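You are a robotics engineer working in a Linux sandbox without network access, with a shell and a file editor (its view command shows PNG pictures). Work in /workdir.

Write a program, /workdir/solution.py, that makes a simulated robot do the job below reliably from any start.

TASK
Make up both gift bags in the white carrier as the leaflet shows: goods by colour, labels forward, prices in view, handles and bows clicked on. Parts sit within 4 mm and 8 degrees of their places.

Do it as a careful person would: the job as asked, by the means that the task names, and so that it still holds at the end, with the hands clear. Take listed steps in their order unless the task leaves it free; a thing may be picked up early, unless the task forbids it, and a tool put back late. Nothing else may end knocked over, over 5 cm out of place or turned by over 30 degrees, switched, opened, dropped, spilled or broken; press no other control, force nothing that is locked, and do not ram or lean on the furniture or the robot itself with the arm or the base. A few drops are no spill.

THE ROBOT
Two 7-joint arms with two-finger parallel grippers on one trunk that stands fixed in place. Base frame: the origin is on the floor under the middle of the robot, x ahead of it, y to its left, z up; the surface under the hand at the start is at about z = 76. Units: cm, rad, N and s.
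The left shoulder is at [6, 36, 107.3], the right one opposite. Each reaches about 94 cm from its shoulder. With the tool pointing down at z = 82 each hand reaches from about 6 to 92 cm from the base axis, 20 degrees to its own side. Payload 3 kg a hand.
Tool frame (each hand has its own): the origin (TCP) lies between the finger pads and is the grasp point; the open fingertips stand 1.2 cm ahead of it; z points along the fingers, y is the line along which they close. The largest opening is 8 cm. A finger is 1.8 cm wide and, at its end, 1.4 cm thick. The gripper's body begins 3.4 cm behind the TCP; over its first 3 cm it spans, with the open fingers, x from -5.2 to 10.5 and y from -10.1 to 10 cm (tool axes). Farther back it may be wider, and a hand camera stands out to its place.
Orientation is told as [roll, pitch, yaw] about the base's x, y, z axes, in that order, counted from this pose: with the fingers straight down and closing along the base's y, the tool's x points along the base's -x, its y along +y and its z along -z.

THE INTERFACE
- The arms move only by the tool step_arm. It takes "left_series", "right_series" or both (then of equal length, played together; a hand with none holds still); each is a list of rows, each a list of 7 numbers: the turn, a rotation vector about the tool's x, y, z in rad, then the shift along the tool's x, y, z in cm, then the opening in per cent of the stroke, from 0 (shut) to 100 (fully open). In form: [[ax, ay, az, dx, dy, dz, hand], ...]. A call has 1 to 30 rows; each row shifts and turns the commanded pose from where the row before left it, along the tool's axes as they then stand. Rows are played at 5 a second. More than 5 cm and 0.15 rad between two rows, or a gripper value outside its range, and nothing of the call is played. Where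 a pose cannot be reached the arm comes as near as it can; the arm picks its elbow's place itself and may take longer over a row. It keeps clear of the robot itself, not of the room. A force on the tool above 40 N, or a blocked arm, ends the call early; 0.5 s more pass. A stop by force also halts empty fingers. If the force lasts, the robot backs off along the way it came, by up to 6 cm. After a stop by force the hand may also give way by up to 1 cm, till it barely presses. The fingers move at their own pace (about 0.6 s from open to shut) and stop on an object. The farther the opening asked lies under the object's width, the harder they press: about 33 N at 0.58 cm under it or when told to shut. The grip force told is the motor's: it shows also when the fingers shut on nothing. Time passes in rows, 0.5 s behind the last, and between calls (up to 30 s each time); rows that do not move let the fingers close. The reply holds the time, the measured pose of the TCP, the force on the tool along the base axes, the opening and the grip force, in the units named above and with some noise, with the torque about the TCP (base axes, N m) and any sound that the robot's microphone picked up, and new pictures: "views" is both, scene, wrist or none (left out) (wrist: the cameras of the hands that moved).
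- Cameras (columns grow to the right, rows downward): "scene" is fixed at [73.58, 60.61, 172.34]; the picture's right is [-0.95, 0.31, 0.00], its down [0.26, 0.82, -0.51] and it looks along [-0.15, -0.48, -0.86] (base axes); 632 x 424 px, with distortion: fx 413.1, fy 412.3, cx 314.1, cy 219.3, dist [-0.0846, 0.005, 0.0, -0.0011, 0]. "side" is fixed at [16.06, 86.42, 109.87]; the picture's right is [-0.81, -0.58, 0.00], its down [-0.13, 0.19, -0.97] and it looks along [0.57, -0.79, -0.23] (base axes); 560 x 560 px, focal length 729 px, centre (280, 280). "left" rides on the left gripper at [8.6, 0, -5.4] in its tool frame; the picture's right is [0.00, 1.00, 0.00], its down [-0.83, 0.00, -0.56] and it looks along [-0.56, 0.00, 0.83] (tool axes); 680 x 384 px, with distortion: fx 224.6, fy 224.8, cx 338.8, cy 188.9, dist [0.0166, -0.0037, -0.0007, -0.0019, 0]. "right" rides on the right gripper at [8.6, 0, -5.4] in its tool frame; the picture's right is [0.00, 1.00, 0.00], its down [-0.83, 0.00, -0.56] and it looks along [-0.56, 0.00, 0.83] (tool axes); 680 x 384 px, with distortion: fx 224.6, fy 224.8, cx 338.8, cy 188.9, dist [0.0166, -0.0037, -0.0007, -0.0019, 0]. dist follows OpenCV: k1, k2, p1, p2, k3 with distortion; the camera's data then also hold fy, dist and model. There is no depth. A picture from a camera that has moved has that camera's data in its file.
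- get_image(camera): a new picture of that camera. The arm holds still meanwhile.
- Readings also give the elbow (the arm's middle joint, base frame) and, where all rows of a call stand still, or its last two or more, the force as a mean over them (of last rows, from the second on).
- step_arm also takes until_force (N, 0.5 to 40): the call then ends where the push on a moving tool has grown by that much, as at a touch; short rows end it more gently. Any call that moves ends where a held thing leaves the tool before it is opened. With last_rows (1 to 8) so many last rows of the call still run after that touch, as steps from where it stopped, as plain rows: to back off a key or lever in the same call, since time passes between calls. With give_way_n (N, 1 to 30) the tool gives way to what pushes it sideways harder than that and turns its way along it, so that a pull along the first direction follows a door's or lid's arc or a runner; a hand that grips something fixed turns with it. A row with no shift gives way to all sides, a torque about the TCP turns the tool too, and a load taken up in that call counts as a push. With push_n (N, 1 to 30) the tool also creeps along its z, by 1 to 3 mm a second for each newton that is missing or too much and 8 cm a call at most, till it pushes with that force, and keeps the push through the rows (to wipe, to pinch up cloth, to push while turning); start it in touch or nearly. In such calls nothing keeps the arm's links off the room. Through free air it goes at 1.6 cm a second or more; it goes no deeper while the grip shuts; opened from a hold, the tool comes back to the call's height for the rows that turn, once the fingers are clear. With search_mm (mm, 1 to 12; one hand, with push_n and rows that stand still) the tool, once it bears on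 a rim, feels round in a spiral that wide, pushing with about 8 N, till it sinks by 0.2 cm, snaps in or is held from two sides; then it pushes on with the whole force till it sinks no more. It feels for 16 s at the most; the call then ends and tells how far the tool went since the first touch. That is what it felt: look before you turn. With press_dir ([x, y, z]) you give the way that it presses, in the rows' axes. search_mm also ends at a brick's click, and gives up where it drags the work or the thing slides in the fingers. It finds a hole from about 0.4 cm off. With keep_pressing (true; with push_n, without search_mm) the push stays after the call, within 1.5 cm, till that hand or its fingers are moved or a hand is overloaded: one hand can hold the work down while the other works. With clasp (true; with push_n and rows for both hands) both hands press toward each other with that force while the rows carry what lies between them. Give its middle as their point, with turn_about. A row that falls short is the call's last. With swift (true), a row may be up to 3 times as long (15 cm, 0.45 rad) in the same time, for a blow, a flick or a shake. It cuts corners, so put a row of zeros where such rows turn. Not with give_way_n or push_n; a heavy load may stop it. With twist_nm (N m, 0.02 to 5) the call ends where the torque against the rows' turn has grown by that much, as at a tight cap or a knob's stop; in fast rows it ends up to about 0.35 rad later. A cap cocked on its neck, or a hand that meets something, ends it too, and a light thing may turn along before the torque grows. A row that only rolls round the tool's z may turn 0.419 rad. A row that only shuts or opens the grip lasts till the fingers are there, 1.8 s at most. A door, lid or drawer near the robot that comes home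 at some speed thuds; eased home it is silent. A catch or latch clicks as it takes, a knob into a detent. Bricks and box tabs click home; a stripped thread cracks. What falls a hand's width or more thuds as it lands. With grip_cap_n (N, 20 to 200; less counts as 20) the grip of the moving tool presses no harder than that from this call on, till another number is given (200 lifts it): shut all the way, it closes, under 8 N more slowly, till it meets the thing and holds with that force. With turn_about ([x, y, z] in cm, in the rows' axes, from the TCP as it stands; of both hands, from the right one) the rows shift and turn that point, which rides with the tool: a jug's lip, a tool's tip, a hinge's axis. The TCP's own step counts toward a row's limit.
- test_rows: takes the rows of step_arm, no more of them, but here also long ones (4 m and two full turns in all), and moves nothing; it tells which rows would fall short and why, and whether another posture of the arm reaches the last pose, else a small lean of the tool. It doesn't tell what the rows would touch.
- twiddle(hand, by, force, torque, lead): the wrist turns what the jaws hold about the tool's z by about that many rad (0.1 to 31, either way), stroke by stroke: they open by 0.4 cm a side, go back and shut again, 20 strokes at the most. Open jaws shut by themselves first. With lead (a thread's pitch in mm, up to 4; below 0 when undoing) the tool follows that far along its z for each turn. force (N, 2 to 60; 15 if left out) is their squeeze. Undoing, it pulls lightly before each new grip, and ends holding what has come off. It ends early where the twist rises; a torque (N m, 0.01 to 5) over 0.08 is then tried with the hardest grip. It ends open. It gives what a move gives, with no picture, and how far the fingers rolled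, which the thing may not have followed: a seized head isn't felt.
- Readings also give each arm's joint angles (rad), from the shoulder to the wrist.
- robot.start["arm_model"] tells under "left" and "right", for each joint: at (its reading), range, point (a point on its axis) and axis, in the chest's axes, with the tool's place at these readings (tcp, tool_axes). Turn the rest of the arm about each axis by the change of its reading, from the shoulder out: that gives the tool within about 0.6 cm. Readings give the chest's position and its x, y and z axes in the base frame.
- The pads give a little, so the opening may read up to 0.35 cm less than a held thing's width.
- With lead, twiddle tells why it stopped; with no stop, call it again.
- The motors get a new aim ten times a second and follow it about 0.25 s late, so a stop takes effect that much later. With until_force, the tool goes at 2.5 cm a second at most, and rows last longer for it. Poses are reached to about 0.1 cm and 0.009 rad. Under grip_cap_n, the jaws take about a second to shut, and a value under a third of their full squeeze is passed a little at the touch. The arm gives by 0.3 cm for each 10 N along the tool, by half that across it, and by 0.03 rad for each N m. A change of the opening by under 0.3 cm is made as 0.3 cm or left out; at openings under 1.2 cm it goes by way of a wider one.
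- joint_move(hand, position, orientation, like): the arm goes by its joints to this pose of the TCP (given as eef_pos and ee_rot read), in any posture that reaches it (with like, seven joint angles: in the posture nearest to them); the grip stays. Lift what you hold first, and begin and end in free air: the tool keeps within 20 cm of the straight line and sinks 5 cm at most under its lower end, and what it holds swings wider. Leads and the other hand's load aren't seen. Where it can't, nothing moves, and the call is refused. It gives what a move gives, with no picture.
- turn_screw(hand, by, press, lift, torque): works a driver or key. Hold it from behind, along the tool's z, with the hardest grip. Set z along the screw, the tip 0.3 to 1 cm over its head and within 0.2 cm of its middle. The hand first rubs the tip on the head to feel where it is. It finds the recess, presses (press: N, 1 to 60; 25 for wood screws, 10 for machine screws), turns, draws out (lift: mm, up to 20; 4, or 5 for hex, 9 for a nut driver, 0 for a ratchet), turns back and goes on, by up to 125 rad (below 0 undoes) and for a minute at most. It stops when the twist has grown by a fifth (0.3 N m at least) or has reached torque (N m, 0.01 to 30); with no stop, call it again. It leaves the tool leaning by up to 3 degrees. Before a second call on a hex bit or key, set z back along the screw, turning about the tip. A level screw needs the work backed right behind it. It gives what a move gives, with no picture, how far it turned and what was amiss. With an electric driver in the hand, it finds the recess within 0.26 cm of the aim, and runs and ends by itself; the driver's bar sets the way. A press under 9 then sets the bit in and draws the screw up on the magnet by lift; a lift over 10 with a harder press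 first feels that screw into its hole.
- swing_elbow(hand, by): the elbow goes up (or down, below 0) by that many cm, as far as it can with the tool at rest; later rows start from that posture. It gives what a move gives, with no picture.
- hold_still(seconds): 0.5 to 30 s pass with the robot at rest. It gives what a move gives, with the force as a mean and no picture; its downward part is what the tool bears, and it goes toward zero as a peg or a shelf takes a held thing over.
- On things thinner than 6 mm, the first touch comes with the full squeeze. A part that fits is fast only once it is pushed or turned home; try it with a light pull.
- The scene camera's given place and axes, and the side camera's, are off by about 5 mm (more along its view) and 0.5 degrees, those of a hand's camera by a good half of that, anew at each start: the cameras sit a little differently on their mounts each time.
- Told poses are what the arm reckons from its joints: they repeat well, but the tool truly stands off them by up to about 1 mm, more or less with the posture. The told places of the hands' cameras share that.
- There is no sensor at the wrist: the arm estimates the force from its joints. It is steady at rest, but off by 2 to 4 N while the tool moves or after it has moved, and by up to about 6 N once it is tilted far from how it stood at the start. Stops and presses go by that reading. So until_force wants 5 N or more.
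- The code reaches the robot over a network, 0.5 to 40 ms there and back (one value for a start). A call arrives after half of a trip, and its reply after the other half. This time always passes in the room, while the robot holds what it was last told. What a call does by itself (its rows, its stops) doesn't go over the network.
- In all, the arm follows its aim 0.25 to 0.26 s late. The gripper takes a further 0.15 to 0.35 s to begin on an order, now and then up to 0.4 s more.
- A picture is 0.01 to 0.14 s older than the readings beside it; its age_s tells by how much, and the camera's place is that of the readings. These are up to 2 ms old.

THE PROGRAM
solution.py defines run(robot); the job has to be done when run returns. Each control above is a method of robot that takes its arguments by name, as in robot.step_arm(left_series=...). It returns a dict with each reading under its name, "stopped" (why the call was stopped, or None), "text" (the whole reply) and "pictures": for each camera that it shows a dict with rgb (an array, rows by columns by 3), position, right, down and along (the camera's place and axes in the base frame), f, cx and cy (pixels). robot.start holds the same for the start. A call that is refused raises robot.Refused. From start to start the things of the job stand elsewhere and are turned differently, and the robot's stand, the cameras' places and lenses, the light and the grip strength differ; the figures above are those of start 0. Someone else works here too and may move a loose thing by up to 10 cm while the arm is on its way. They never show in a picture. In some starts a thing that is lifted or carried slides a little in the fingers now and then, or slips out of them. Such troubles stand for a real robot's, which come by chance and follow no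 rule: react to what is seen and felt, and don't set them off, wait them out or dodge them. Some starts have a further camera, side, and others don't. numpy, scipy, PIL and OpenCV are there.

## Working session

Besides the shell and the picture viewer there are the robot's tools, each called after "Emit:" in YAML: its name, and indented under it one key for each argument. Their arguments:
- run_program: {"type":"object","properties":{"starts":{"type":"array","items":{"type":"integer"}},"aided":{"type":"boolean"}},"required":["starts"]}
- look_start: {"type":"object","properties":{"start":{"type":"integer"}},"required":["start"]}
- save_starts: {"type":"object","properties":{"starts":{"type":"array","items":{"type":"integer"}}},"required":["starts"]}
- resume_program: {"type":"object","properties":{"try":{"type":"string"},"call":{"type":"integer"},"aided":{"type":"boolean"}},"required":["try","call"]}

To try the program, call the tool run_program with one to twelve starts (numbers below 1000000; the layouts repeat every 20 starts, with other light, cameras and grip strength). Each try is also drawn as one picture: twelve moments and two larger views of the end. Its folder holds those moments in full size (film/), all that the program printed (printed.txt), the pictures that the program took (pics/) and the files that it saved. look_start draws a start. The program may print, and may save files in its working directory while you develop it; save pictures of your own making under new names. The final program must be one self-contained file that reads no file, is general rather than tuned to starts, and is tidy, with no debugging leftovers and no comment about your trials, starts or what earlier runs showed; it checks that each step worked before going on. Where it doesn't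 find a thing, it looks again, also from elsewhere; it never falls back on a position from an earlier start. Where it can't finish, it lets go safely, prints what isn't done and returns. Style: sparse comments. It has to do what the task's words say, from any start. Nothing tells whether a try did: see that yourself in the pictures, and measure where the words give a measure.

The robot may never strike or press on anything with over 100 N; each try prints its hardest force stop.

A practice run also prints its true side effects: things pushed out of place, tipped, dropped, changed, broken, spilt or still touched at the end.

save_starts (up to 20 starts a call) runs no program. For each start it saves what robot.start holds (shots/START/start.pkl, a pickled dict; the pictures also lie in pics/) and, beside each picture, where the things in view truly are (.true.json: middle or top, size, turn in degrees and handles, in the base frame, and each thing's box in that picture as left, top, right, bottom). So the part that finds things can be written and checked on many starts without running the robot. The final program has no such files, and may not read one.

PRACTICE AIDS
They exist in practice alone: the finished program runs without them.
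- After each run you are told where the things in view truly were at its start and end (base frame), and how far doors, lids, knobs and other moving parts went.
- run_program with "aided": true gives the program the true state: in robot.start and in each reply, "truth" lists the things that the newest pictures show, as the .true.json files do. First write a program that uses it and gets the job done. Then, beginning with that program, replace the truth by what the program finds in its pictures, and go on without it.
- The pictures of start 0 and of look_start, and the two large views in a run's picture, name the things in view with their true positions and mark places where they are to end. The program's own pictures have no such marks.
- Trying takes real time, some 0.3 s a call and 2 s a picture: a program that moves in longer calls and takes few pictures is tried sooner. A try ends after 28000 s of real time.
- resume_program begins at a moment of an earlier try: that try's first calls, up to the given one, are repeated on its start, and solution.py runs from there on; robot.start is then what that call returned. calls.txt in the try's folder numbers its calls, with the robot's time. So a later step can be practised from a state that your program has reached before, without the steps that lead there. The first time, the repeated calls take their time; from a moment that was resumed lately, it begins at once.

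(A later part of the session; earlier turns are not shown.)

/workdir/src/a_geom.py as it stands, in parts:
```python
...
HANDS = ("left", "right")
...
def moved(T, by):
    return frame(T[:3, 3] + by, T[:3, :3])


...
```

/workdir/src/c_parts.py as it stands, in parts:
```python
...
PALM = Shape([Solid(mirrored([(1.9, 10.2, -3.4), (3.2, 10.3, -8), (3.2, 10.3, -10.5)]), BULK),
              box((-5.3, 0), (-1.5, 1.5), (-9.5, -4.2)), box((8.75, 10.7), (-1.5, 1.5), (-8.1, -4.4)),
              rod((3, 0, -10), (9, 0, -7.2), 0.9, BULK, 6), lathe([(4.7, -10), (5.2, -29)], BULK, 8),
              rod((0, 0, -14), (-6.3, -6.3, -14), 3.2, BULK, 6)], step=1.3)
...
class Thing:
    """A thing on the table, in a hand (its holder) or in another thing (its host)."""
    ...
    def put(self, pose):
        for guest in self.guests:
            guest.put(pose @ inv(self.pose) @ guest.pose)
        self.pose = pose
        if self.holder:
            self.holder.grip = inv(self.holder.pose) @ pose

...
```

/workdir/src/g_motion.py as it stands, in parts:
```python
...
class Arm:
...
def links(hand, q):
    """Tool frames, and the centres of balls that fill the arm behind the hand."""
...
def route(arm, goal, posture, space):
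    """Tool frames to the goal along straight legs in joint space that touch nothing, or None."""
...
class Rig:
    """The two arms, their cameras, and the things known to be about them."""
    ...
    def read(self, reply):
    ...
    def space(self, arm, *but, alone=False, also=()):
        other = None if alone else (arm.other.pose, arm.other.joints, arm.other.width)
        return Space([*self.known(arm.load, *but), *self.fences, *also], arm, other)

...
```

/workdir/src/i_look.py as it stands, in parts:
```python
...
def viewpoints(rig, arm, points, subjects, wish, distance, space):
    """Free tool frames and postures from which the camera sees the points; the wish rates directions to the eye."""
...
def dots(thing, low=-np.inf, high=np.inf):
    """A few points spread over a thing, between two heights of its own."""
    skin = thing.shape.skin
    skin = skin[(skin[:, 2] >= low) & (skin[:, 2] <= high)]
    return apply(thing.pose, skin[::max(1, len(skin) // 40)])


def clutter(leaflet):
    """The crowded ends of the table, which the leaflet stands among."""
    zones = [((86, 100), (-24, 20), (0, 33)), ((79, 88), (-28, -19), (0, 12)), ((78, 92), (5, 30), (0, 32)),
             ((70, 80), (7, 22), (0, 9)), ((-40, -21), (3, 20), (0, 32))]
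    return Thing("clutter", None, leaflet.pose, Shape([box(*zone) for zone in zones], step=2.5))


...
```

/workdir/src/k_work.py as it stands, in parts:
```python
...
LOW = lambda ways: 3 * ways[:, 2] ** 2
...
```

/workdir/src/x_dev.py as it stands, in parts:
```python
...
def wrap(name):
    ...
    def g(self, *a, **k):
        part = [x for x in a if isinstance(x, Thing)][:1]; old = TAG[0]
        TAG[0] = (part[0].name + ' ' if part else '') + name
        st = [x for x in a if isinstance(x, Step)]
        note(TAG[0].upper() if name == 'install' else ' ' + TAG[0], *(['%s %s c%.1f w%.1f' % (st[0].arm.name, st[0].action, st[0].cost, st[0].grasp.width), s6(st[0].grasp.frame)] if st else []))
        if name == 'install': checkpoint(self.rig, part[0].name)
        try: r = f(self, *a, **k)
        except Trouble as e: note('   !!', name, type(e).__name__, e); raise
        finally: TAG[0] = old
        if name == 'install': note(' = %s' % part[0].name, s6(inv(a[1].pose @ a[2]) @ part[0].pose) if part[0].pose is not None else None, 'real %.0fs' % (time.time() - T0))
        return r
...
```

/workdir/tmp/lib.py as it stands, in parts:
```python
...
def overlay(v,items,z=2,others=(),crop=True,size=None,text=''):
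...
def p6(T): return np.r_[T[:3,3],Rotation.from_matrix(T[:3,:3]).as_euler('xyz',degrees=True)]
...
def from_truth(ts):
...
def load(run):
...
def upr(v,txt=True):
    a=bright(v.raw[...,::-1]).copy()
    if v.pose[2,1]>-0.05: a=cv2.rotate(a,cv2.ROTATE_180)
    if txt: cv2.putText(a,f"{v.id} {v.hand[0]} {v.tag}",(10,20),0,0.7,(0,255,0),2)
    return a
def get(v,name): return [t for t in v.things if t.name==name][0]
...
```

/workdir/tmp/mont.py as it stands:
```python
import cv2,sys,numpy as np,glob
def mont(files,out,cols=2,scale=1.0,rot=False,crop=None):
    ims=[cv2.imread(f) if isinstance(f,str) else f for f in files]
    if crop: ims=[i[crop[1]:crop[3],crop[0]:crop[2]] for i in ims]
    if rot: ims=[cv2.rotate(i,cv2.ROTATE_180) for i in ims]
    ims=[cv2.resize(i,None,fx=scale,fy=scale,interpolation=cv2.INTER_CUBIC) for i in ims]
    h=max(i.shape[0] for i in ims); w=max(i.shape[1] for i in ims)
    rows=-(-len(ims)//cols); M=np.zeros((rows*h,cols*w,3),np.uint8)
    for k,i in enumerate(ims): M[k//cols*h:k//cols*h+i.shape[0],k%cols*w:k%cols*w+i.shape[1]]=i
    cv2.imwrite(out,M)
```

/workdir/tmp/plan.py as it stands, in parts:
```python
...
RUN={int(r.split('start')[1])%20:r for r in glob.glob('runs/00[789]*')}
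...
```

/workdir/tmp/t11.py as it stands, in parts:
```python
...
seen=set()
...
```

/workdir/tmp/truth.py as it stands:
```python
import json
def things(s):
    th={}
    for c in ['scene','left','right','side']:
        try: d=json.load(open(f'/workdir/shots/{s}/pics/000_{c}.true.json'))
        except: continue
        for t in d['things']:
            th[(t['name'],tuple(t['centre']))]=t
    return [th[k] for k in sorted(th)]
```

View /workdir/runs/010_start22/film.png

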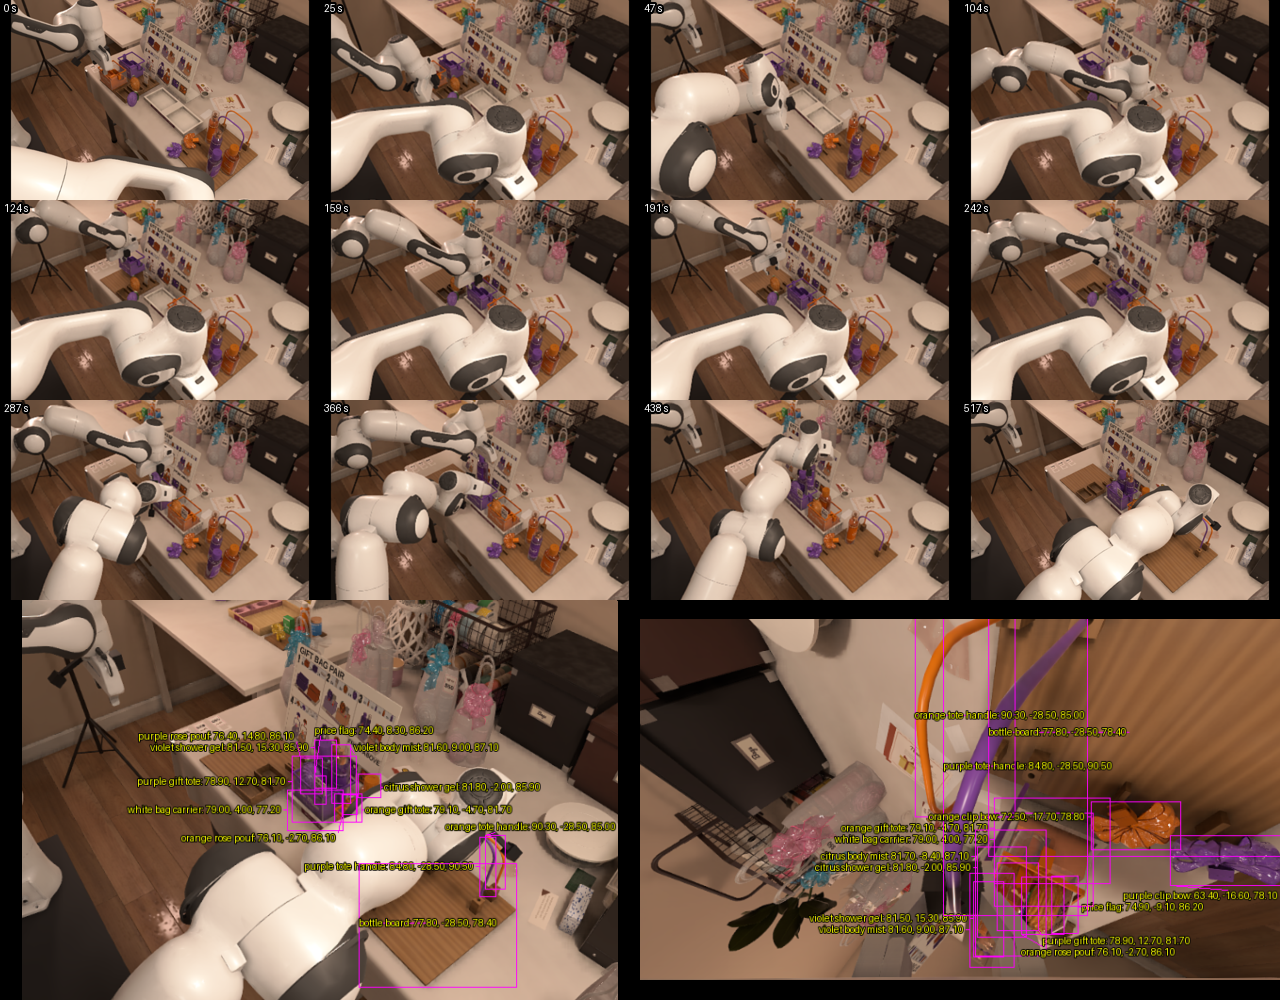

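```bash
cd /workdir && cat > tmp/tr.py <<'E'
import sys,re,glob
# tr.py RUN START [from-regex [to-regex]] [-v]
a=[x for x in sys.argv[1:] if x[0]!='-']; v='-v' in sys.argv; q='-q' in sys.argv
L=open('/workdir/runs/%03d_start%s/trace.txt'%(int(a[0]),a[1])).read().split('\n')
i=next((k for k,l in enumerate(L) if re.search(a[2] if len(a)>2 else 'INSTALL',l)),0)
j=next((k for k,l in enumerate(L) if k>i and len(a)>3 and re.search(a[3],l)),len(L))
for l in L[i:j]:
    l=re.sub(r"(left|right) joints allow a turn about the tool's z of: \[[^\]]*\]( / )?",'',l)
    l=re.sub(r"stopped in row (\d+) \(\w+ hand\): the force on the tool changed by as much as was asked",r'TOUCH r\1',l).replace("'until_force': ",'uf').replace('tilt ','t')
    l=re.sub(r'(?<=\S) +',' ',l).replace('[ ','[')
    if not v and l.startswith('  #') and not re.search(r'TOUCH|stop|click|thud|sound|push_n|short|left the|w [\d.]+ \S',l): continue
    if q and (l.startswith('    fit') or l.startswith('checkpoint')): continue
    print(l[:330])
E
python tmp/tr.py 10 22 '^checkpoint 122'
```

```text
checkpoint 122
 flag fetch left seat c1.4 w4.2 [0.00 -0.05 8.19|180.0 15.0 -90.0]
  #126 view 44 l
    fit fetch [44] flag s0.93 n128 d [-0.04 0.11 0.01|0.2 0.0 1.4] err [0.16 0.08 0.03] yaw -0.2 t4.7/3
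 flag seat
  #132 view 45 l
    fit line_up [45] flag s0.99 n132 d [-0.02 0.11 0.08|1.2 -0.2 0.6] err [0.19 0.02 0.01] yaw -0.1 t1.0/2
    fit line_up [45] purple tote s0.77 n482 d [0.04 -0.05 0.01|0.3 -0.1 -0.0] err [0.03 0.01 0.13] yaw 0.0 t0.1/0
  #136 261.3 l 13 {uf6} [74.61 8.35 89.74] F [0.1 1.2 0.5] w 4.19 TOUCH r7; the commanded pose now lies on the row's line, as far along as the tool got
  #139 view 46 l
  #140 view 47 r
    fit seat [46, 47] flag s0.97 n248 d [-0.00 -0.06 0.04|1.6 0.2 0.5] err [0.18 0.07 0.14] yaw 0.5 t1.8/1
    fit seat [46, 47] purple tote s0.69 n835 d [-0.01 -0.03 -0.05|-0.2 0.1 -0.2] err [0. 0.13 0.07] yaw -0.2 t0.2/0
 = flag [0.05 0.13 0.56|1.9 -0.0 0.7] real 364s
PURPLE POUF INSTALL
checkpoint 140
 purple pouf fetch left seat c1.1 w3.4 [0.00 0.00 7.80|180.0 0.0 180.0]
  #142 view 48 l
    fit fetch [48] purple pouf s0.89 n42 d [0.16 0.01 -0.00|-0.0 -0.0 1.9] err [-0.2 -0.05 -0.02] yaw 1.6 t0.4/0
 purple pouf seat
  #148 view 49 l
  #150 view 50 r
  #152 view 51 r
    fit line_up [49, 50, 51] purple pouf s0.81 n142 d [0.09 -0.08 0.04|-0.4 0.2 -0.1] err [-0.01 -0.11 0.06] yaw 0.6 t0.8/0
    fit line_up [49, 50, 51] purple tote s0.73 n1227 d [0.04 0.00 0.06|0.1 -0.2 -0.0] err [0.01 0.09 0.13] yaw -0.2 t0.1/0
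  #156 297.4 l 12 {uf6} [76.38 14.7 89.22] F [-0.8 1.5 0.1] w 3.65 TOUCH r4; the commanded pose now lies on the row's line, as far along as the tool got
  #159 view 52 l
  #160 view 53 r
    fit seat [52, 53] purple pouf s0.79 n74 d [0.38 0.03 0.14|-2.6 0.9 1.8] err [0.01 -0.53 0.16] yaw 2.5 t2.8/0
    fit seat [52, 53] purple tote s0.75 n833 d [-0.02 0.03 0.02|-0.1 0.1 0.0] err [0.03 0.11 0.15] yaw -0.2 t0.1/0
 = purple pouf [0.42 -0.25 1.06|-2.6 0.5 1.7] real 408s
PURPLE GEL INSTALL
checkpoint 160
 purple gel fetch right rest c4.5 w3.6 [0.00 0.00 15.40|180.0 0.0 0.0]
  #163 view 54 r
    fit fetch [54] purple gel s0.47 n75 d [-0.23 -0.05 0.03|-0.6 0.1 2.2] err [-0.1 -0.03 0.13] yaw 4.0 t0.9/0
 purple gel rest
  #169 view 55 r
  #171 view 56 l
    fit rest [55, 56] purple gel s0.52 n186 d [-0.05 0.19 -0.04|1.6 0.2 -4.9] err [0.14 0. 0.11] yaw -1.4 t1.3/0
  #173 333.7 r 9 {uf6} [63.93 -0.02 91.58] F [-0.6 -0.3 -2.3] w 3.49 TOUCH r9; the commanded pose now lies on the row's line, as far along as the tool got
  #176 view 57 l
    fit rest [57] purple gel s0.53 n112 d [0.02 -0.04 0.06|-0.2 -0.4 2.1] err [0.1 -0.03 0.06] yaw 0.2 t0.5/0
 purple gel fetch left seat c0.8 w3.6 [0.00 0.00 15.40|180.0 15.0 -90.0]
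  #179 view 58 l
    fit fetch [58] purple gel s0.74 n257 d [-0.07 -0.05 0.02|-0.1 0.1 -0.6] err [0.12 0.06 0.08] yaw -0.4 t0.4/0
 purple gel seat
  #185 view 59 l
  #187 view 60 r
  #189 view 61 r
    fit line_up [59, 60, 61] purple gel s0.66 n517 d [0.06 -0.07 0.08|0.2 0.4 -1.1] err [0.03 -0. 0.14] yaw -1.4 t0.4/0
    fit line_up [59, 60, 61] purple tote s0.69 n878 d [0.02 -0.03 0.00|-0.0 0.1 0.0] err [0. 0.09 0.15] yaw -0.1 t0.2/0
  #193 375.7 l 12 {uf6} [81.7 15.39 92.99] F [0.6 1.4 -1.5] w 3.49 TOUCH r6; the commanded pose now lies on the row's line, as far along as the tool got
  #196 view 62 l
  #197 view 63 r
    fit seat [62, 63] purple gel s0.84 n152 d [-0.03 0.16 -0.14|3.1 0.1 0.0] err [0.21 0.06 0.13] yaw -1.1 t2.6/0
    fit seat [62, 63] purple tote s0.72 n754 d [-0.02 -0.04 -0.02|0.1 -0.0 0.2] err [0.07 0.01 0.13] yaw 0.0 t0.1/0
 = purple gel [0.06 0.54 0.16|2.7 0.1 -0.1] real 515s
ORANGE GEL INSTALL
checkpoint 197
 orange gel fetch right seat c1.1 w3.6 [0.00 0.00 15.40|180.0 15.0 -45.0]
  #200 view 64 r
    fit fetch [64] orange gel s0.54 n144 d [-0.12 -0.15 0.03|-1.0 0.4 3.6] err [0.01 0.15 0.09] yaw 3.3 t0.8/0
 orange gel seat
  #206 view 65 r
  #208 view 66 l
  #209 view 67 l
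    fit line_up [65, 66, 67] orange gel s0.42 n247 d [-0.01 -0.00 -0.04|0.4 0.4 -1.1] err [0.07 0.15 0.09] yaw 0.7 t0.8/1
    fit line_up [65, 66, 67] orange tote s0.67 n512 d [-0.08 0.13 0.12|-0.3 -0.1 0.2] err [0.09 0.18 0.1 ] yaw -0.1 t0.1/0
  #213 413.9 r 12 {uf6} [81.84 -1.95 92.86] F [-1. -1.3 -0.3] w 3.64 TOUCH r9; the commanded pose now lies on the row's line, as far along as the tool got
  #216 view 68 l
  #217 view 69 r
    fit seat [68, 69] orange gel s0.53 n161 d [0.06 -0.01 0.05|-0.9 -1.1 -0.5] err [0.04 0.08 0.11] yaw 0.7 t1.3/0
    fit seat [68, 69] orange tote s0.76 n404 d [0.04 0.03 0.06|-0.2 -0.2 0.1] err [0.12 0.14 0.16] yaw -0.0 t0.3/0
 = orange gel [0.09 -0.09 0.12|-0.6 -0.7 -0.3] real 570s
PURPLE MIST INSTALL
checkpoint 217
 purple mist fetch right seat c2.2 w3.1 [0.00 0.00 17.50|180.0 30.0 -45.0]
  #220 view 70 r
    fit fetch [70] purple mist s0.63 n208 d [-0.04 -0.07 0.07|0.2 0.5 2.1] err [0.01 0.05 0.19] yaw 1.3 t0.5/0
 purple mist seat
  #226 view 71 r
  #228 view 72 l
  #230 view 73 l
    fit line_up [71, 72, 73] purple mist s0.67 n453 d [-0.01 0.12 -0.02|0.2 0.3 0.1] err [0.09 0.07 0.18] yaw 0.3 t0.4/0
    fit line_up [71, 72, 73] purple tote s0.70 n620 d [-0.01 0.09 0.02|0.0 -0.0 0.0] err [0.16 0.02 0.16] yaw 0.1 t0.1/0
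  #234 454.9 r 13 {uf6} [81.66 9.16 95.05] F [0.7 -0.1 -0.2] w 3.24 TOUCH r9; the commanded pose now lies on the row's line, as far along as the tool got
  #237 view 74 l
  #238 view 75 r
    fit seat [74, 75] purple mist s0.70 n150 d [0.10 -0.17 0.10|-0.9 0.8 1.7] err [-0.04 0.04 0.26] yaw 1.9 t1.2/0
    fit seat [74, 75] purple tote s0.70 n450 d [0.04 -0.01 0.01|-0.0 -0.2 -0.2] err [0.15 0.08 0.17] yaw -0.1 t0.2/0
 = purple mist [-0.07 -0.22 0.23|-0.7 1.0 2.0] real 628s
ORANGE MIST INSTALL
checkpoint 238
 orange mist fetch right seat c1.1 w3.1 [0.00 0.00 17.50|180.0 15.0 -60.0]
  #241 view 76 r
    fit fetch [76] orange mist s0.68 n205 d [-0.17 0.13 0.07|0.2 0.3 5.1] err [-0.01 0.1 0.18] yaw 4.8 t0.3/0
 orange mist seat
  #247 view 77 r
  #249 view 78 l
  #251 view 79 l
    fit line_up [77, 78, 79] orange mist s0.70 n527 d [-0.08 0.19 -0.03|0.6 -0.0 -2.8] err [0.09 0.08 0.13] yaw 0.2 t0.4/0
    fit line_up [77, 78, 79] orange tote s0.54 n588 d [0.03 0.05 -0.06|0.6 0.3 0.1] err [0.17 0.11 0.1 ] yaw 0.1 t0.3/0
  #253 view 80 l
  #254 view 81 r
    fit line_up [80, 81] orange mist s0.63 n292 d [0.04 0.01 -0.03|-0.1 -0.2 0.7] err [0.09 0.05 0.09] yaw 0.6 t0.4/0
    fit line_up [80, 81] orange tote s0.58 n363 d [-0.03 0.05 0.01|0.7 0.4 -0.0] err [0.23 0.14 0.11] yaw 0.0 t1.1/0
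  #258 499.0 r 13 {uf6} [81.54 -8.55 95.09] F [-0.1 -0.1 -0.9] w 3.19 TOUCH r8; the commanded pose now lies on the row's line, as far along as the tool got
  #261 view 82 l
  #262 view 83 r
    fit seat [82, 83] orange mist s0.70 n191 d [0.01 -0.02 0.09|-1.1 -1.5 -0.3] err [0.12 0.02 0.2 ] yaw 0.8 t0.7/0
    fit seat [82, 83] orange tote s0.47 n318 d [-0.06 0.00 -0.03|-0.2 -0.1 0.1] err [0.23 0.1 0.08] yaw 0.1 t0.9/0
 = orange mist [0.27 -0.21 0.27|-0.9 -1.1 -0.3] real 695s
PURPLE HANDLE INSTALL
checkpoint 262
 purple handle fetch right seat c1.6 w0.6 [0.00 0.00 16.10|-149.1 13.0 7.6]
  #265 view 84 r
    fit fetch [84] purple handle s0.85 n225 d [-0.09 -0.04 -0.02|-0.1 0.4 0.2] err [-0.03 0.12 0.03] yaw 0.0 t0.0/0
 purple handle seat
   !! seat Trouble no free way for the right hand
   !! install Trouble no free way for the right hand
Traceback (most recent call last):
  File "solution.py", line 1910, in run
    _run(Proxy(robot))
    ~~~~^^^^^^^^^^^^^^
  File "solution.py", line 1809, in run
    work(job)
    ~~~~^^^^^
  File "solution.py", line 1819, in work
    job.install(part, host, seat)
    ~~~~~~~~~~~^^^^^^^^^^^^^^^^^^
  File "solution.py", line 1880, in g
    try: r = f(self, *a, **k)
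             ~^^^^^^^^^^^^^^^
  File "solution.py", line 1780, in install
    self.seat(part, host, seat)
    ~~~~~~~~~^^^^^^^^^^^^^^^^^^
  File "solution.py", line 1880, in g
    try: r = f(self, *a, **k)
             ~^^^^^^^^^^^^^^^
  File "solution.py", line 1752, in seat
    self.carry(part, moved(host.pose @ seat, (0, 0, HOVER[part.kind])))
    ~~~~~~~~~~^^^^^^^^^^^^^^^^^^^^^^^^^^^^^^^^^^^^^^^^^^^^^^^^^^^^^^^^^
  File "solution.py", line 1692, in carry
    self.rig.travel(arm, pose @ inv(arm.grip))
    ~~~~~~~~~~~~~~~^^^^^^^^^^^^^^^^^^^^^^^^^^^
  File "solution.py", line 1211, in travel
    raise Trouble(f"no free way for the {arm.name} hand")
<run_path>.Trouble: no free way for the right hand
```

```bash
cd /workdir && python tmp/tr.py 10 0 '' 'PURPLE POUF INSTALL'
```

```text
Traceback (most recent call last):
  File "/workdir/tmp/tr.py", line 3, in <module>
    a=[x for x in sys.argv[1:] if x[0]!='-']; v='-v' in sys.argv; q='-q' in sys.argv
                                  ~^^^
IndexError: string index out of range
```

```bash
cd /workdir && sed -i "s/if x\[0\]!='-'/if x[:1]!='-'/; s/if not v and l.startswith('  #') and/if not v and l.startswith('  #') and ('view' in l or 1) and/; s/TOUCH|stop|click|thud|sound|push_n|short|left the|w \[\\\\d.\]+ \\\\S/TOUCH|stop|click|thud|sound|push_n|short|left the|\\\\] w [\\\\d.]+ \\\\S/" tmp/tr.py && sed -i "s/    l=re.sub(r'(?<=/    l=l.replace(\"; the commanded pose now lies on the row's line, as far along as the tool got\",'')\n    l=re.sub(r'(?<=/" tmp/tr.py && python tmp/tr.py 10 0 'INSTALL' 'PURPLE POUF INSTALL'
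```

```text
ORANGE TOTE INSTALL
checkpoint 37
 orange tote fetch left seat c0.6 w0.3 [0.00 -5.20 8.60|180.0 0.0 180.0]
    fit fetch [16] orange tote s0.65 n512 d [-0.08 -0.01 0.06|-0.1 -0.1 -0.1] err [0.05 0.12 0.12] yaw 0.5 t0.1/0
 orange tote seat
    fit line_up [17] orange tote s0.52 n307 d [-0.04 0.09 -0.09|0.0 0.2 -0.2] err [0.12 0.17 -0.03] yaw -0.2 t0.2/0
    fit line_up [17] carrier s0.47 n39 d [0.06 -0.27 0.15|0.3 0.1 6.1] err [-0.14 -0.03 0.17] yaw 6.1 t0.5/0
    fit line_up [18, 19] orange tote s0.43 n322 d [0.03 0.02 0.02|-0.4 0.0 -0.4] err [0.12 0.12 0.01] yaw -0.4 t0.4/0
    fit line_up [18, 19] carrier s0.53 n343 d [0.09 0.18 -0.14|0.2 1.5 -0.3] err [0.06 -0.09 0.03] yaw 5.8 t1.8/0
    fit line_up [20, 21] orange tote s0.47 n344 d [-0.00 -0.01 0.04|0.3 -0.1 0.2] err [0.07 0.19 0.01] yaw 0.4 t1.8/2
    fit line_up [20, 21] carrier s0.54 n343 d [0.38 0.10 -0.09|-0.1 1.6 0.2] err [0.21 -0.44 -0.07] yaw 6.1 t3.3/0
  #56 111.8 l 6 {uf7} [68.89 -11.11 87.36] F [0.9 -1. 1.7] w 0.31 TOUCH r4
    fit seat [24, 25] orange tote s0.28 n309 d [-0.01 -0.22 -0.71|1.3 -1.5 0.2] err [0.62 -0.36 -0.13] yaw -2.6 t2.2/8
    fit seat [24, 25] carrier s0.60 n416 d [0.22 -0.01 0.02|-0.1 1.8 0.5] err [0.24 -0.67 -0.06] yaw 6.5 t5.0/0
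 = orange tote [-0.25 -0.12 2.44|1.3 -3.7 -0.1] real 158s
PURPLE TOTE INSTALL
checkpoint 60
 purple tote fetch left seat c0.6 w0.3 [0.00 -5.20 8.60|180.0 0.0 180.0]
    fit fetch [26] purple tote s0.69 n534 d [-0.07 0.03 0.08|-0.0 0.0 -0.1] err [0.09 0.14 0.08] yaw 0.0 t0.0/0
 purple tote seat
    fit line_up [27, 28, 29] purple tote s0.55 n1025 d [0.02 0.05 -0.24|-0.4 -0.1 -0.1] err [0. 0.04 -0.06] yaw 0.2 t5.3/5
    fit line_up [27, 28, 29] carrier s0.62 n255 d [0.09 -0.14 0.06|1.8 -0.2 -5.0] err [0.12 -0.78 -0.01] yaw 1.6 t5.2/0
    fit line_up [30, 31] purple tote s0.57 n673 d [-0.00 0.03 0.06|0.2 0.1 0.1] err [0.12 0.15 0.04] yaw -0.2 t5.6/6
    fit line_up [30, 31] carrier s0.74 n253 d [0.09 0.11 -0.16|0.8 -1.7 -0.9] err [0.24 -0.85 -0.17] yaw 0.6 t4.1/0
    fit line_up [32, 33] purple tote s0.57 n668 d [-0.02 0.03 -0.06|-0.1 0.1 0.0] err [0.13 0.17 0.04] yaw 0.5 t3.9/4
    fit line_up [32, 33] carrier s0.76 n293 d [0.04 0.02 0.06|0.4 -0.7 -0.0] err [0.27 -0.89 -0.11] yaw 0.6 t3.9/0
  #82 150.5 l 6 {uf7} [66.51 6.51 87.4 ] F [3.6 -0.5 -2.5] w 0.31 TOUCH r5
    fit seat [34, 35] purple tote s0.40 n560 d [0.33 0.15 -1.02|-2.2 -8.6 0.1] err [0.15 -0.79 0.1 ] yaw -0.7 t6.2/7
    fit seat [34, 35] carrier s0.79 n407 d [-0.09 -0.06 0.18|0.2 -0.7 -0.1] err [0.19 -0.82 0.07] yaw 0.4 t3.6/0
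 = purple tote [1.05 0.13 1.16|-2.3 -8.0 0.4] real 218s
FLAG INSTALL
checkpoint 86
 flag fetch left seat c1.0 w4.2 [0.00 0.00 8.20|180.0 0.0 -90.0]
    fit fetch [36] flag s0.99 n132 d [-0.06 0.05 -0.03|0.3 0.1 -1.2] err [0.18 0.09 0.11] yaw 0.2 t2.3/3
 flag seat
    fit line_up [37] flag s0.82 n112 d [-0.03 0.02 -0.14|-4.5 -0.7 -0.3] err [0.18 0.07 -0.12] yaw 0.6 t2.3/4
    fit line_up [37] orange tote s0.44 n253 d [-0.02 0.42 -0.02|-0.3 -0.8 10.0] err [-0.26 -0.24 0.47] yaw 1.0 t5.0/8
    fit line_up [38, 39] flag s0.92 n124 d [0.02 0.08 0.10|3.5 0.3 -0.0] err [0.27 0.13 0.01] yaw -0.0 t7.8/8
    fit line_up [38, 39] orange tote s0.49 n553 d [-0.04 0.19 -0.23|0.0 -1.1 0.1] err [-0.07 -0.17 0.24] yaw 1.0 t5.8/8
    fit line_up [40, 41] flag s0.95 n129 d [-0.03 0.01 -0.05|-0.0 0.2 -0.3] err [0.24 0.09 0.04] yaw -0.2 t5.8/6
    fit line_up [40, 41] orange tote s0.48 n535 d [-0.18 0.27 -0.18|-0.1 -1.2 0.2] err [0.16 0.06 0.06] yaw 1.1 t6.8/8
  #104 179.9 l 13 {uf7} [69.42 -14.49 96.12] F [3. -2.1 1. ] w 4.19 TOUCH r6
  #106 183.2 l 7 [68.74 -14.01 102.05] F [0.9 -1.2 0. ] w 5.99 heard: thud, thud
    fit seat [42, 43] flag s0.38 n53 d [-0.38 -0.28 0.16|-4.6 6.1 -3.9] err [-11.64 -36.37 11.23] yaw 9.3 t0.9/3
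    fit seat [42, 43] orange tote s0.49 n546 d [-0.05 -0.02 -0.08|-0.0 -0.8 -1.0] err [0.14 0.1 -0.02] yaw 1.1 t7.5/8
 = flag [-0.06 -0.12 5.70|-4.7 6.9 -3.2] real 263s
ORANGE POUF INSTALL
checkpoint 108
 orange pouf fetch left seat c2.2 w3.4 [-0.23 0.00 7.77|180.0 15.0 180.0]
    fit fetch [44] orange pouf s0.62 n31 d [-0.05 -0.08 -0.01|0.0 -0.0 -2.6] err [0.04 -0.01 -0.08] yaw -2.2 t0.5/0
 orange pouf seat
    fit line_up [45, 46] orange pouf s0.68 n82 d [0.04 0.13 -0.91|3.5 2.5 5.1] err [-0.03 0.05 -0.11] yaw 3.4 t7.9/10
    fit line_up [45, 46] orange tote s0.54 n749 d [-0.00 -0.09 0.10|0.6 -0.4 -1.1] err [0.04 0.1 0.08] yaw -0.0 t8.1/8
    fit line_up [47, 48] orange pouf s0.69 n85 d [0.26 0.04 0.05|1.7 0.3 -1.4] err [0.04 -0.22 -0.01] yaw 2.6 t9.0/11
    fit line_up [47, 48] orange tote s0.54 n774 d [-0.00 0.02 -0.02|0.2 -0.0 0.0] err [0.06 0.1 0.06] yaw 0.0 t8.1/8
  #125 211.7 l 12 {uf6} [69.75 -6.68 90.73] F [2.4 1.1 0.9] w 3.29 TOUCH r4
    fit seat [49, 50] orange pouf s0.53 n60 d [0.74 -0.36 0.28|4.2 -1.5 0.4] err [0.4 -1.11 0.35] yaw 3.6 t11.9/17
    fit seat [49, 50] orange tote s0.57 n736 d [-0.03 -0.02 -0.00|-0.0 0.0 -0.1] err [0.04 0.12 0.05] yaw -0.1 t8.1/8
 = orange pouf [1.01 0.08 1.25|4.1 -1.5 0.8] real 305s
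FLAG INSTALL
checkpoint 129
 flag fetch left seat c1.5 w4.2 [0.00 -0.05 8.19|180.0 15.0 -90.0]
    fit fetch [51] flag s0.94 n130 d [-0.04 -0.06 0.08|0.0 0.1 0.8] err [0.18 0.08 0.16] yaw -0.5 t1.6/3
 flag seat
    fit line_up [52, 53] flag s0.97 n249 d [-0.04 -0.08 -0.09|-2.0 -0.1 1.0] err [0.18 0.05 -0.07] yaw -0.1 t6.4/6
    fit line_up [52, 53] purple tote s0.66 n854 d [-0.82 -0.11 -0.11|-0.7 -0.4 0.5] err [0. 0.01 -0.1 ] yaw -0.2 t6.5/7
    fit line_up [54, 55] flag s0.98 n256 d [-0.02 0.04 -0.01|-0.1 0.0 0.4] err [0.13 0.1 -0.01] yaw 0.6 t6.8/7
    fit line_up [54, 55] purple tote s0.66 n878 d [-0.03 0.01 -0.03|-0.1 0.0 0.1] err [0.01 0.04 -0.13] yaw -0.1 t6.5/7
  #147 247.3 l 13 {uf7} [67.81 3.61 95.93] F [1.1 -0.3 -0.5] w 4.19 TOUCH r5
  #149 250.4 l 6 [66.02 4.22 101.58] F [1.6 -3.2 -0.7] w 5.99 heard: thud
    fit seat [56, 57] flag s0.27 n80 d [0.07 -0.74 0.07|2.6 -0.8 -1.1] err [9.04 -9.82 16.45] yaw -145.1 t7.9/90
    fit seat [56, 57] purple tote s0.66 n846 d [-0.04 0.12 -0.08|0.1 -0.0 -0.0] err [0.12 0.08 -0.21] yaw -0.2 t6.5/7
 = flag [0.85 -0.63 5.75|2.5 -0.9 -1.0] real 360s
```

```bash
cd /workdir && cat tmp/fake.py
python - <<'E'
import json,glob
for t in json.load(open(glob.glob('/workdir/shots/0/pics/*scene*true.json')[0] if glob.glob('/workdir/shots/0/pics/*scene*true.json') else glob.glob('/workdir/shots/0/**/*true.json',recursive=True)[0])) if 0 else []: pass
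import sys; sys.path.insert(0,'/workdir/tmp')
from truth import things
for t in things(0).values() if isinstance(things(0),dict) else things(0): print(t['name'],t['size'],[k for k in t if k not in('name','size','centre','yaw','tilt','box')])
E
```

```text
# kinematic stand-in for the robot, to shake out errors offline
import pickle,sys,numpy as np
sys.path.insert(0,'/workdir/tmp')
class Fake:
    class Refused(Exception): pass
    def __init__(s,G,start):
        s.G=G; s.start=pickle.load(open(f'/workdir/shots/{start}/start.pkl','rb')); s.r=dict(s.start); s.r['stopped']=None; s.n=0; s.rows=0
        from truth import things; s.truth=things(start)
        s.T={h:G['frame'](s.r[h+'_eef_pos'],G['Rotation'].from_euler('xyz',s.r[h+'_ee_rot']).as_matrix()@G['DOWN'][:3,:3]) for h in G['HANDS']}
    def put(s,h):
        G=s.G; q,ok=G['solve_arm'](h,s.T[h][None],np.array([s.r[h+'_joint angles']]),8,0.0)
        if not ok[0]: print('  (fake: row short)',h)
        s.r[h+'_joint angles']=q[0]; s.r[h+'_eef_pos']=s.T[h][:3,3]; s.r[h+'_ee_rot']=G['Rotation'].from_matrix(s.T[h][:3,:3]@G['DOWN'][:3,:3].T).as_euler('xyz')
    def step_arm(s,**kw):
        s.n+=1
        for h in s.G['HANDS']:
            for r in kw.get(h+'_series',[]):
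                assert np.linalg.norm(r[:3])<=.15 and np.linalg.norm(r[3:6])<=5 and 0<=r[6]<=100,r
                s.T[h]=s.T[h]@s.G['twist'](np.r_[r[3:6],r[:3]]); s.put(h); s.r[h+'_grip_width']=r[6]*.08; s.r['time']+=.2
        s.r['time']+=.5
        return dict(s.r)
    def joint_move(s,hand,position,orientation,like):
        print('  (fake: joint_move)'); s.T[hand]=s.G['frame'](position,s.G['DOWN'][:3,:3]); s.r[hand+'_joint angles']=like; s.put(hand); return dict(s.r)
    def get_image(s,camera):
        p=dict(s.start['pictures'][camera]); C=s.T[camera]@s.G['CAMERA']; p.update(position=C[:3,3],right=C[:3,0],down=C[:3,1],along=C[:3,2])
        return dict(pictures={camera:p},truth=s.truth)
if __name__=='__main__':
    import os,time,cv2; G={}; exec(compile(open('/workdir/solution.py').read(),'/workdir/solution.py','exec'),G); n=int(sys.argv[1])
    exec(open('/workdir/tmp/plan.py').read().replace("__name__=='__main__'","0"),W:={})
    def stock(rig):
        w,_=W['world'](n); rig.things=[G['Thing'](t.kind,t.colour,t.pose) for t in w.things]; rig.overview=w.overview; rig.fences=[G['clutter'](t) for t in rig.things if t.kind=='leaflet']
        for a in rig.arms: rig.slide(a,G['moved'](a.aim,(0,0,10)))
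        for a in rig.arms: rig.park(a)
        os.chdir('/tmp')
    def fit(B,*a,**k):
        for b in B: b.score=1
    G['take_stock']=stock; G['_fit']=fit; G['Job'].grips=lambda *a:True
    f=Fake(G,n); t=time.time(); G['run'](f); print(n,'calls',f.n,'time',f.r['time'],'cpu',time.time()-t)
bag board [26.6, 25.0, 3.0] ['foot_top_z']
citrus body mist [4.5, 4.5, 19.4] ['foot_top_z']
citrus shower gel [6.6, 4.5, 17.0] ['foot_top_z']
orange clip bow [7.9, 3.5, 7.0] ['foot_top_z']
orange gift tote [15.6, 10.8, 9.5] ['foot_top_z']
orange rose pouf [6.7, 4.1, 9.2] ['foot_top_z']
orange tote handle [15.0, 0.6, 16.4] ['foot_top_z']
price flag [4.2, 0.2, 9.5] ['foot_top_z']
price flag [4.2, 0.2, 9.5] ['foot_top_z']
purple clip bow [7.9, 3.5, 7.0] ['foot_top_z']
purple gift tote [15.6, 10.8, 9.5] ['foot_top_z']
purple rose pouf [6.7, 4.1, 9.2] ['foot_top_z']
purple tote handle [15.0, 0.6, 16.4] ['foot_top_z']
violet body mist [4.5, 4.5, 19.4] ['foot_top_z']
violet shower gel [6.6, 4.5, 17.0] ['foot_top_z']
white bag carrier [33.0, 13.2, 2.4] ['foot_top_z']
```

```bash
cd /workdir && cat >> tmp/lib.py <<'E'
def rig_at(V,k):
    """a Rig (no robot) as it stood at view k"""
    s=V[k].log; rig=Rig.__new__(Rig); rig.robot=None; rig.overview=V[:16]; rig.things=V[k].things
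    rig.left,rig.right=rig.arms=[Arm(h) for h in HANDS]; rig.left.other,rig.right.other=rig.right,rig.left
    for a in rig.arms:
        a.aim=a.pose=s['poses'][a.name]; a.joints=s['joints'][a.name]; a.width=a.opening=s['widths'][a.name]; a.lens=[v for v in V if v.hand==a.name][0].lens
    rig.fences=[clutter(t) for t in rig.things if t.kind=='leaflet']
    return rig
def hold(rig,arm,part): arm.load,part.holder=part,arm; part.put(part.pose)
def sheet(ims,cols,f='/workdir/tmp/o.png'):
    h=max(i.shape[0] for i in ims); w=max(i.shape[1] for i in ims); rows=-(-len(ims)//cols); S=np.zeros((rows*h,cols*w,3),np.uint8)
    for k,i in enumerate(ims): S[k//cols*h:k//cols*h+i.shape[0],k%cols*w:k%cols*w+i.shape[1]]=i
    cv2.imwrite(f,S)
E
cat > tmp/d1.py <<'E'
exec(open('/workdir/tmp/lib.py').read())
V=load('/workdir/runs/010_start0'); W=load('/workdir/runs/010_start22')
rig=rig_at(V,17); part=get(V[17],'orange tote'); host=get(V[17],'carrier'); hold(rig,rig.left,part)
arm=rig.left
sweep=[Thing("hand",None,moved(arm.pose,(0,0,-f*3.2)),PALM) for f in (.5,1)]
points=np.vstack([dots(part),dots(host,-1)])
sp=rig.space(rig.right,also=sweep)
vp=viewpoints(rig,rig.right,points,[part,host],LOW,17,sp); print(len(vp),[p6(T) for T,q in vp])
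for T,q in vp: print(route(rig.right,T,q,rig.space(rig.right)) is not None)
print(p6(arm.pose),links('left',arm.joints[None])[1])
sheet([overlay(V[17],[(host.shape,host.pose),(part.shape,part.pose)],1,crop=False),overlay(V[19],[(host.shape,host.pose),(part.shape,part.pose)],1,crop=False),upr(W[22]),upr(W[23]),upr(W[27]),upr(W[35])],2)
E
export OMP_NUM_THREADS=1 OPENBLAS_NUM_THREADS=1; python tmp/d1.py
```

```text
0 []
[ 67.8   -9.6   88.23 180.     0.11  92.68] [[[ 57.22  -8.41 108.92]
  [ 61.11  -3.84 108.92]
  [ 64.99   0.74 108.92]
  [ 52.07  -2.81 111.05]
  [ 55.18   0.85 111.05]
  [ 58.28   4.51 111.05]
  [ 46.92   2.8  113.18]
  [ 49.25   5.54 113.18]
  [ 51.58   8.29 113.17]
  [ 43.32  10.24 115.3 ]
  [ 37.39  14.93 117.43]
  [ 31.46  19.62 119.56]
  [ 64.46  -6.69 108.93]]]
```

View /workdir/tmp/o.png

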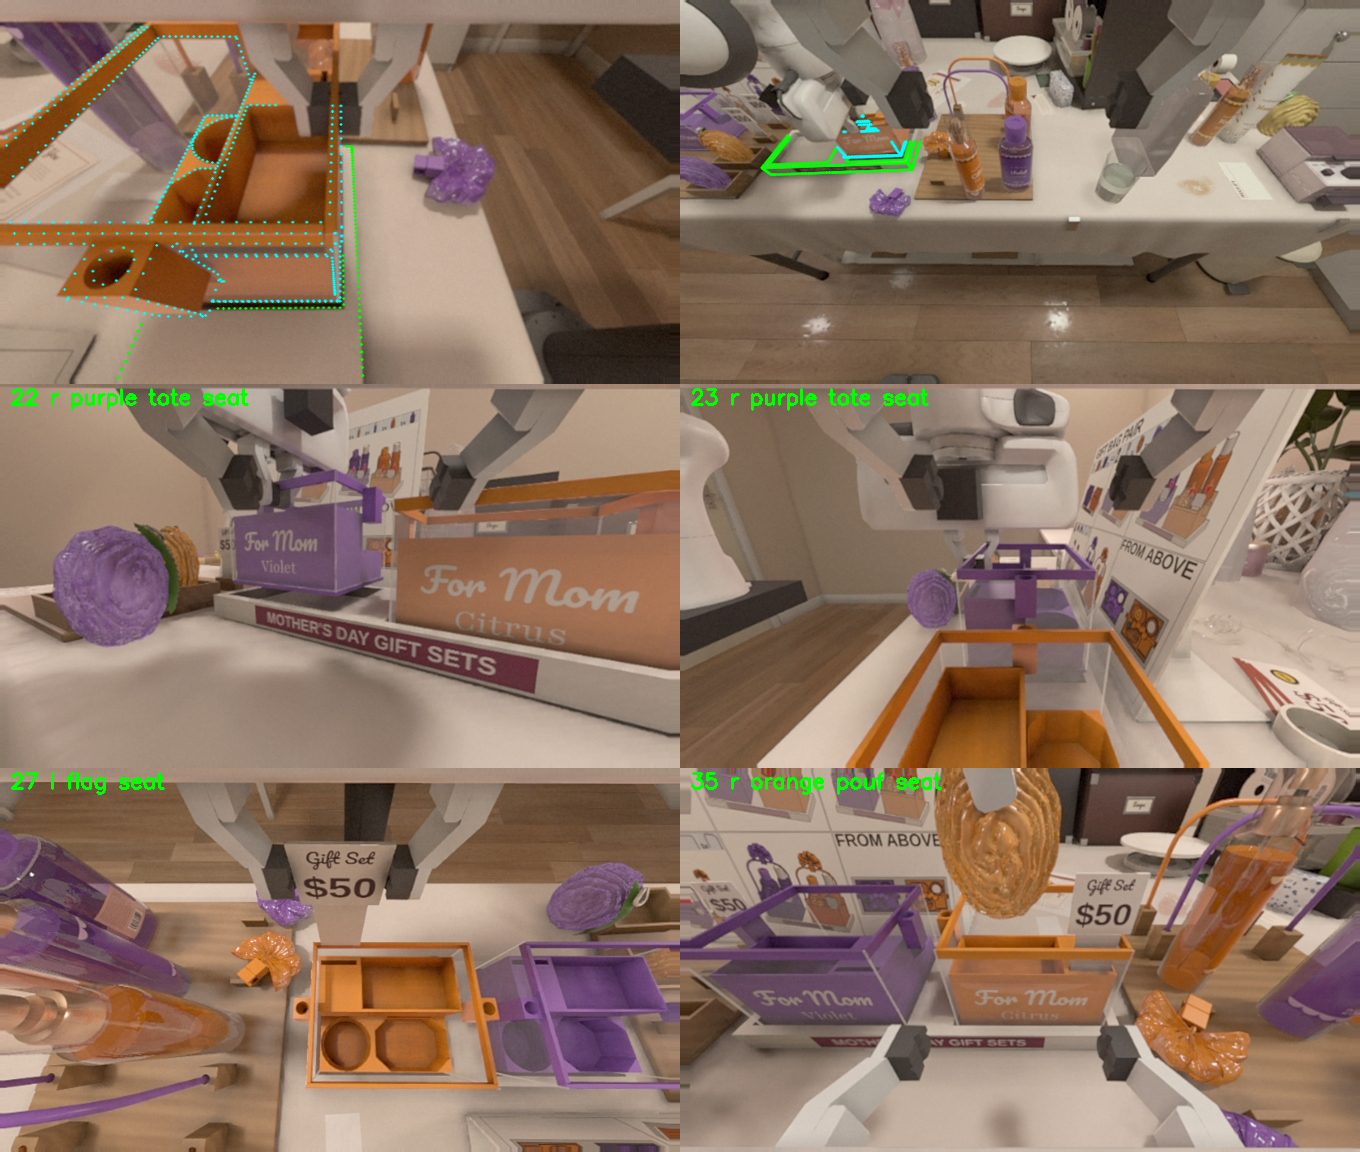

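```bash
cd /workdir && cat > tmp/d2.py <<'E'
exec(open('/workdir/tmp/lib.py').read())
for r in sorted(glob.glob('/workdir/runs/00[89]_*')):
    L=pickle.load(open(r+'/log.pkl','rb')); seen={}
    for s in L:
        for t in s['truth'] or []: seen.setdefault(t['name'],set()).add(tuple(t['centre']))
    m={k:v for k,v in seen.items() if len(v)>(2 if k=='price flag' else 1)}
    if m: print(r,m)
W=load('/workdir/runs/010_start22'); ims=[]
for k,n in ((32,'orange'),(33,'orange'),(34,'orange'),(35,'orange'),(42,'orange'),(43,'orange'),(48,'purple'),(49,'purple'),(50,'purple'),(51,'purple'),(52,'purple'),(53,'purple')):
    t=[t for t in W[k].log['truth'] if t['name']==n+' rose pouf'][0]; print(k,t['centre'],t['yaw'],t['tilt'],p6(W[k].log['poses']['left']))
    u=from_truth([dict(t,tilt=0)])[0]; ims.append(overlay(W[k],[(u.shape,moved(u.pose,(.1,.07,.1)))],3,size=330,text=str(k)))
sheet(ims,4)
E
export OMP_NUM_THREADS=1 OPENBLAS_NUM_THREADS=1; python tmp/d2.py
```

```text
32 [72.9, 29.2, 81.4] -86.0 0 [ 72.67  30.89  90.15 179.6   15.7   94.4 ]
33 [76.4, -2.8, 92.4] -88.0 1 [ 76.48  -2.62  95.45 179.89  15.7   89.82]
34 [76.4, -2.7, 92.4] -88.0 1 [ 76.48  -2.58  95.46 179.89  15.7   89.82]
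35 [76.4, -2.8, 92.4] -88.0 1 [ 76.46  -2.63  95.45 179.89  15.7   89.82]
42 [76.0, -2.7, 86.1] -96.0 1 [  77.04   -1.28   95.   -176.79   14.67   82.37]
43 [76.0, -2.7, 86.1] -96.0 1 [  77.04   -1.28   95.   -176.79   14.67   82.37]
48 [65.3, 20.6, 80.6] -160.0 0 [ 65.27  20.72  89.77 179.89   0.06  19.8 ]
49 [76.3, 14.8, 92.2] -91.0 0 [  76.34   14.67   95.37 -179.83    0.     89.76]
50 [76.3, 14.8, 92.2] -91.0 0 [  76.32   14.7    95.37 -179.83    0.     89.76]
51 [76.3, 14.8, 92.2] -91.0 0 [  76.32   14.69   95.36 -179.83    0.     89.76]
52 [76.4, 14.8, 86.1] -91.0 0 [ 76.33  14.83  95.21 179.6    0.92  89.87]
53 [76.4, 14.8, 86.1] -91.0 0 [ 76.33  14.83  95.21 179.6    0.92  89.87]
```

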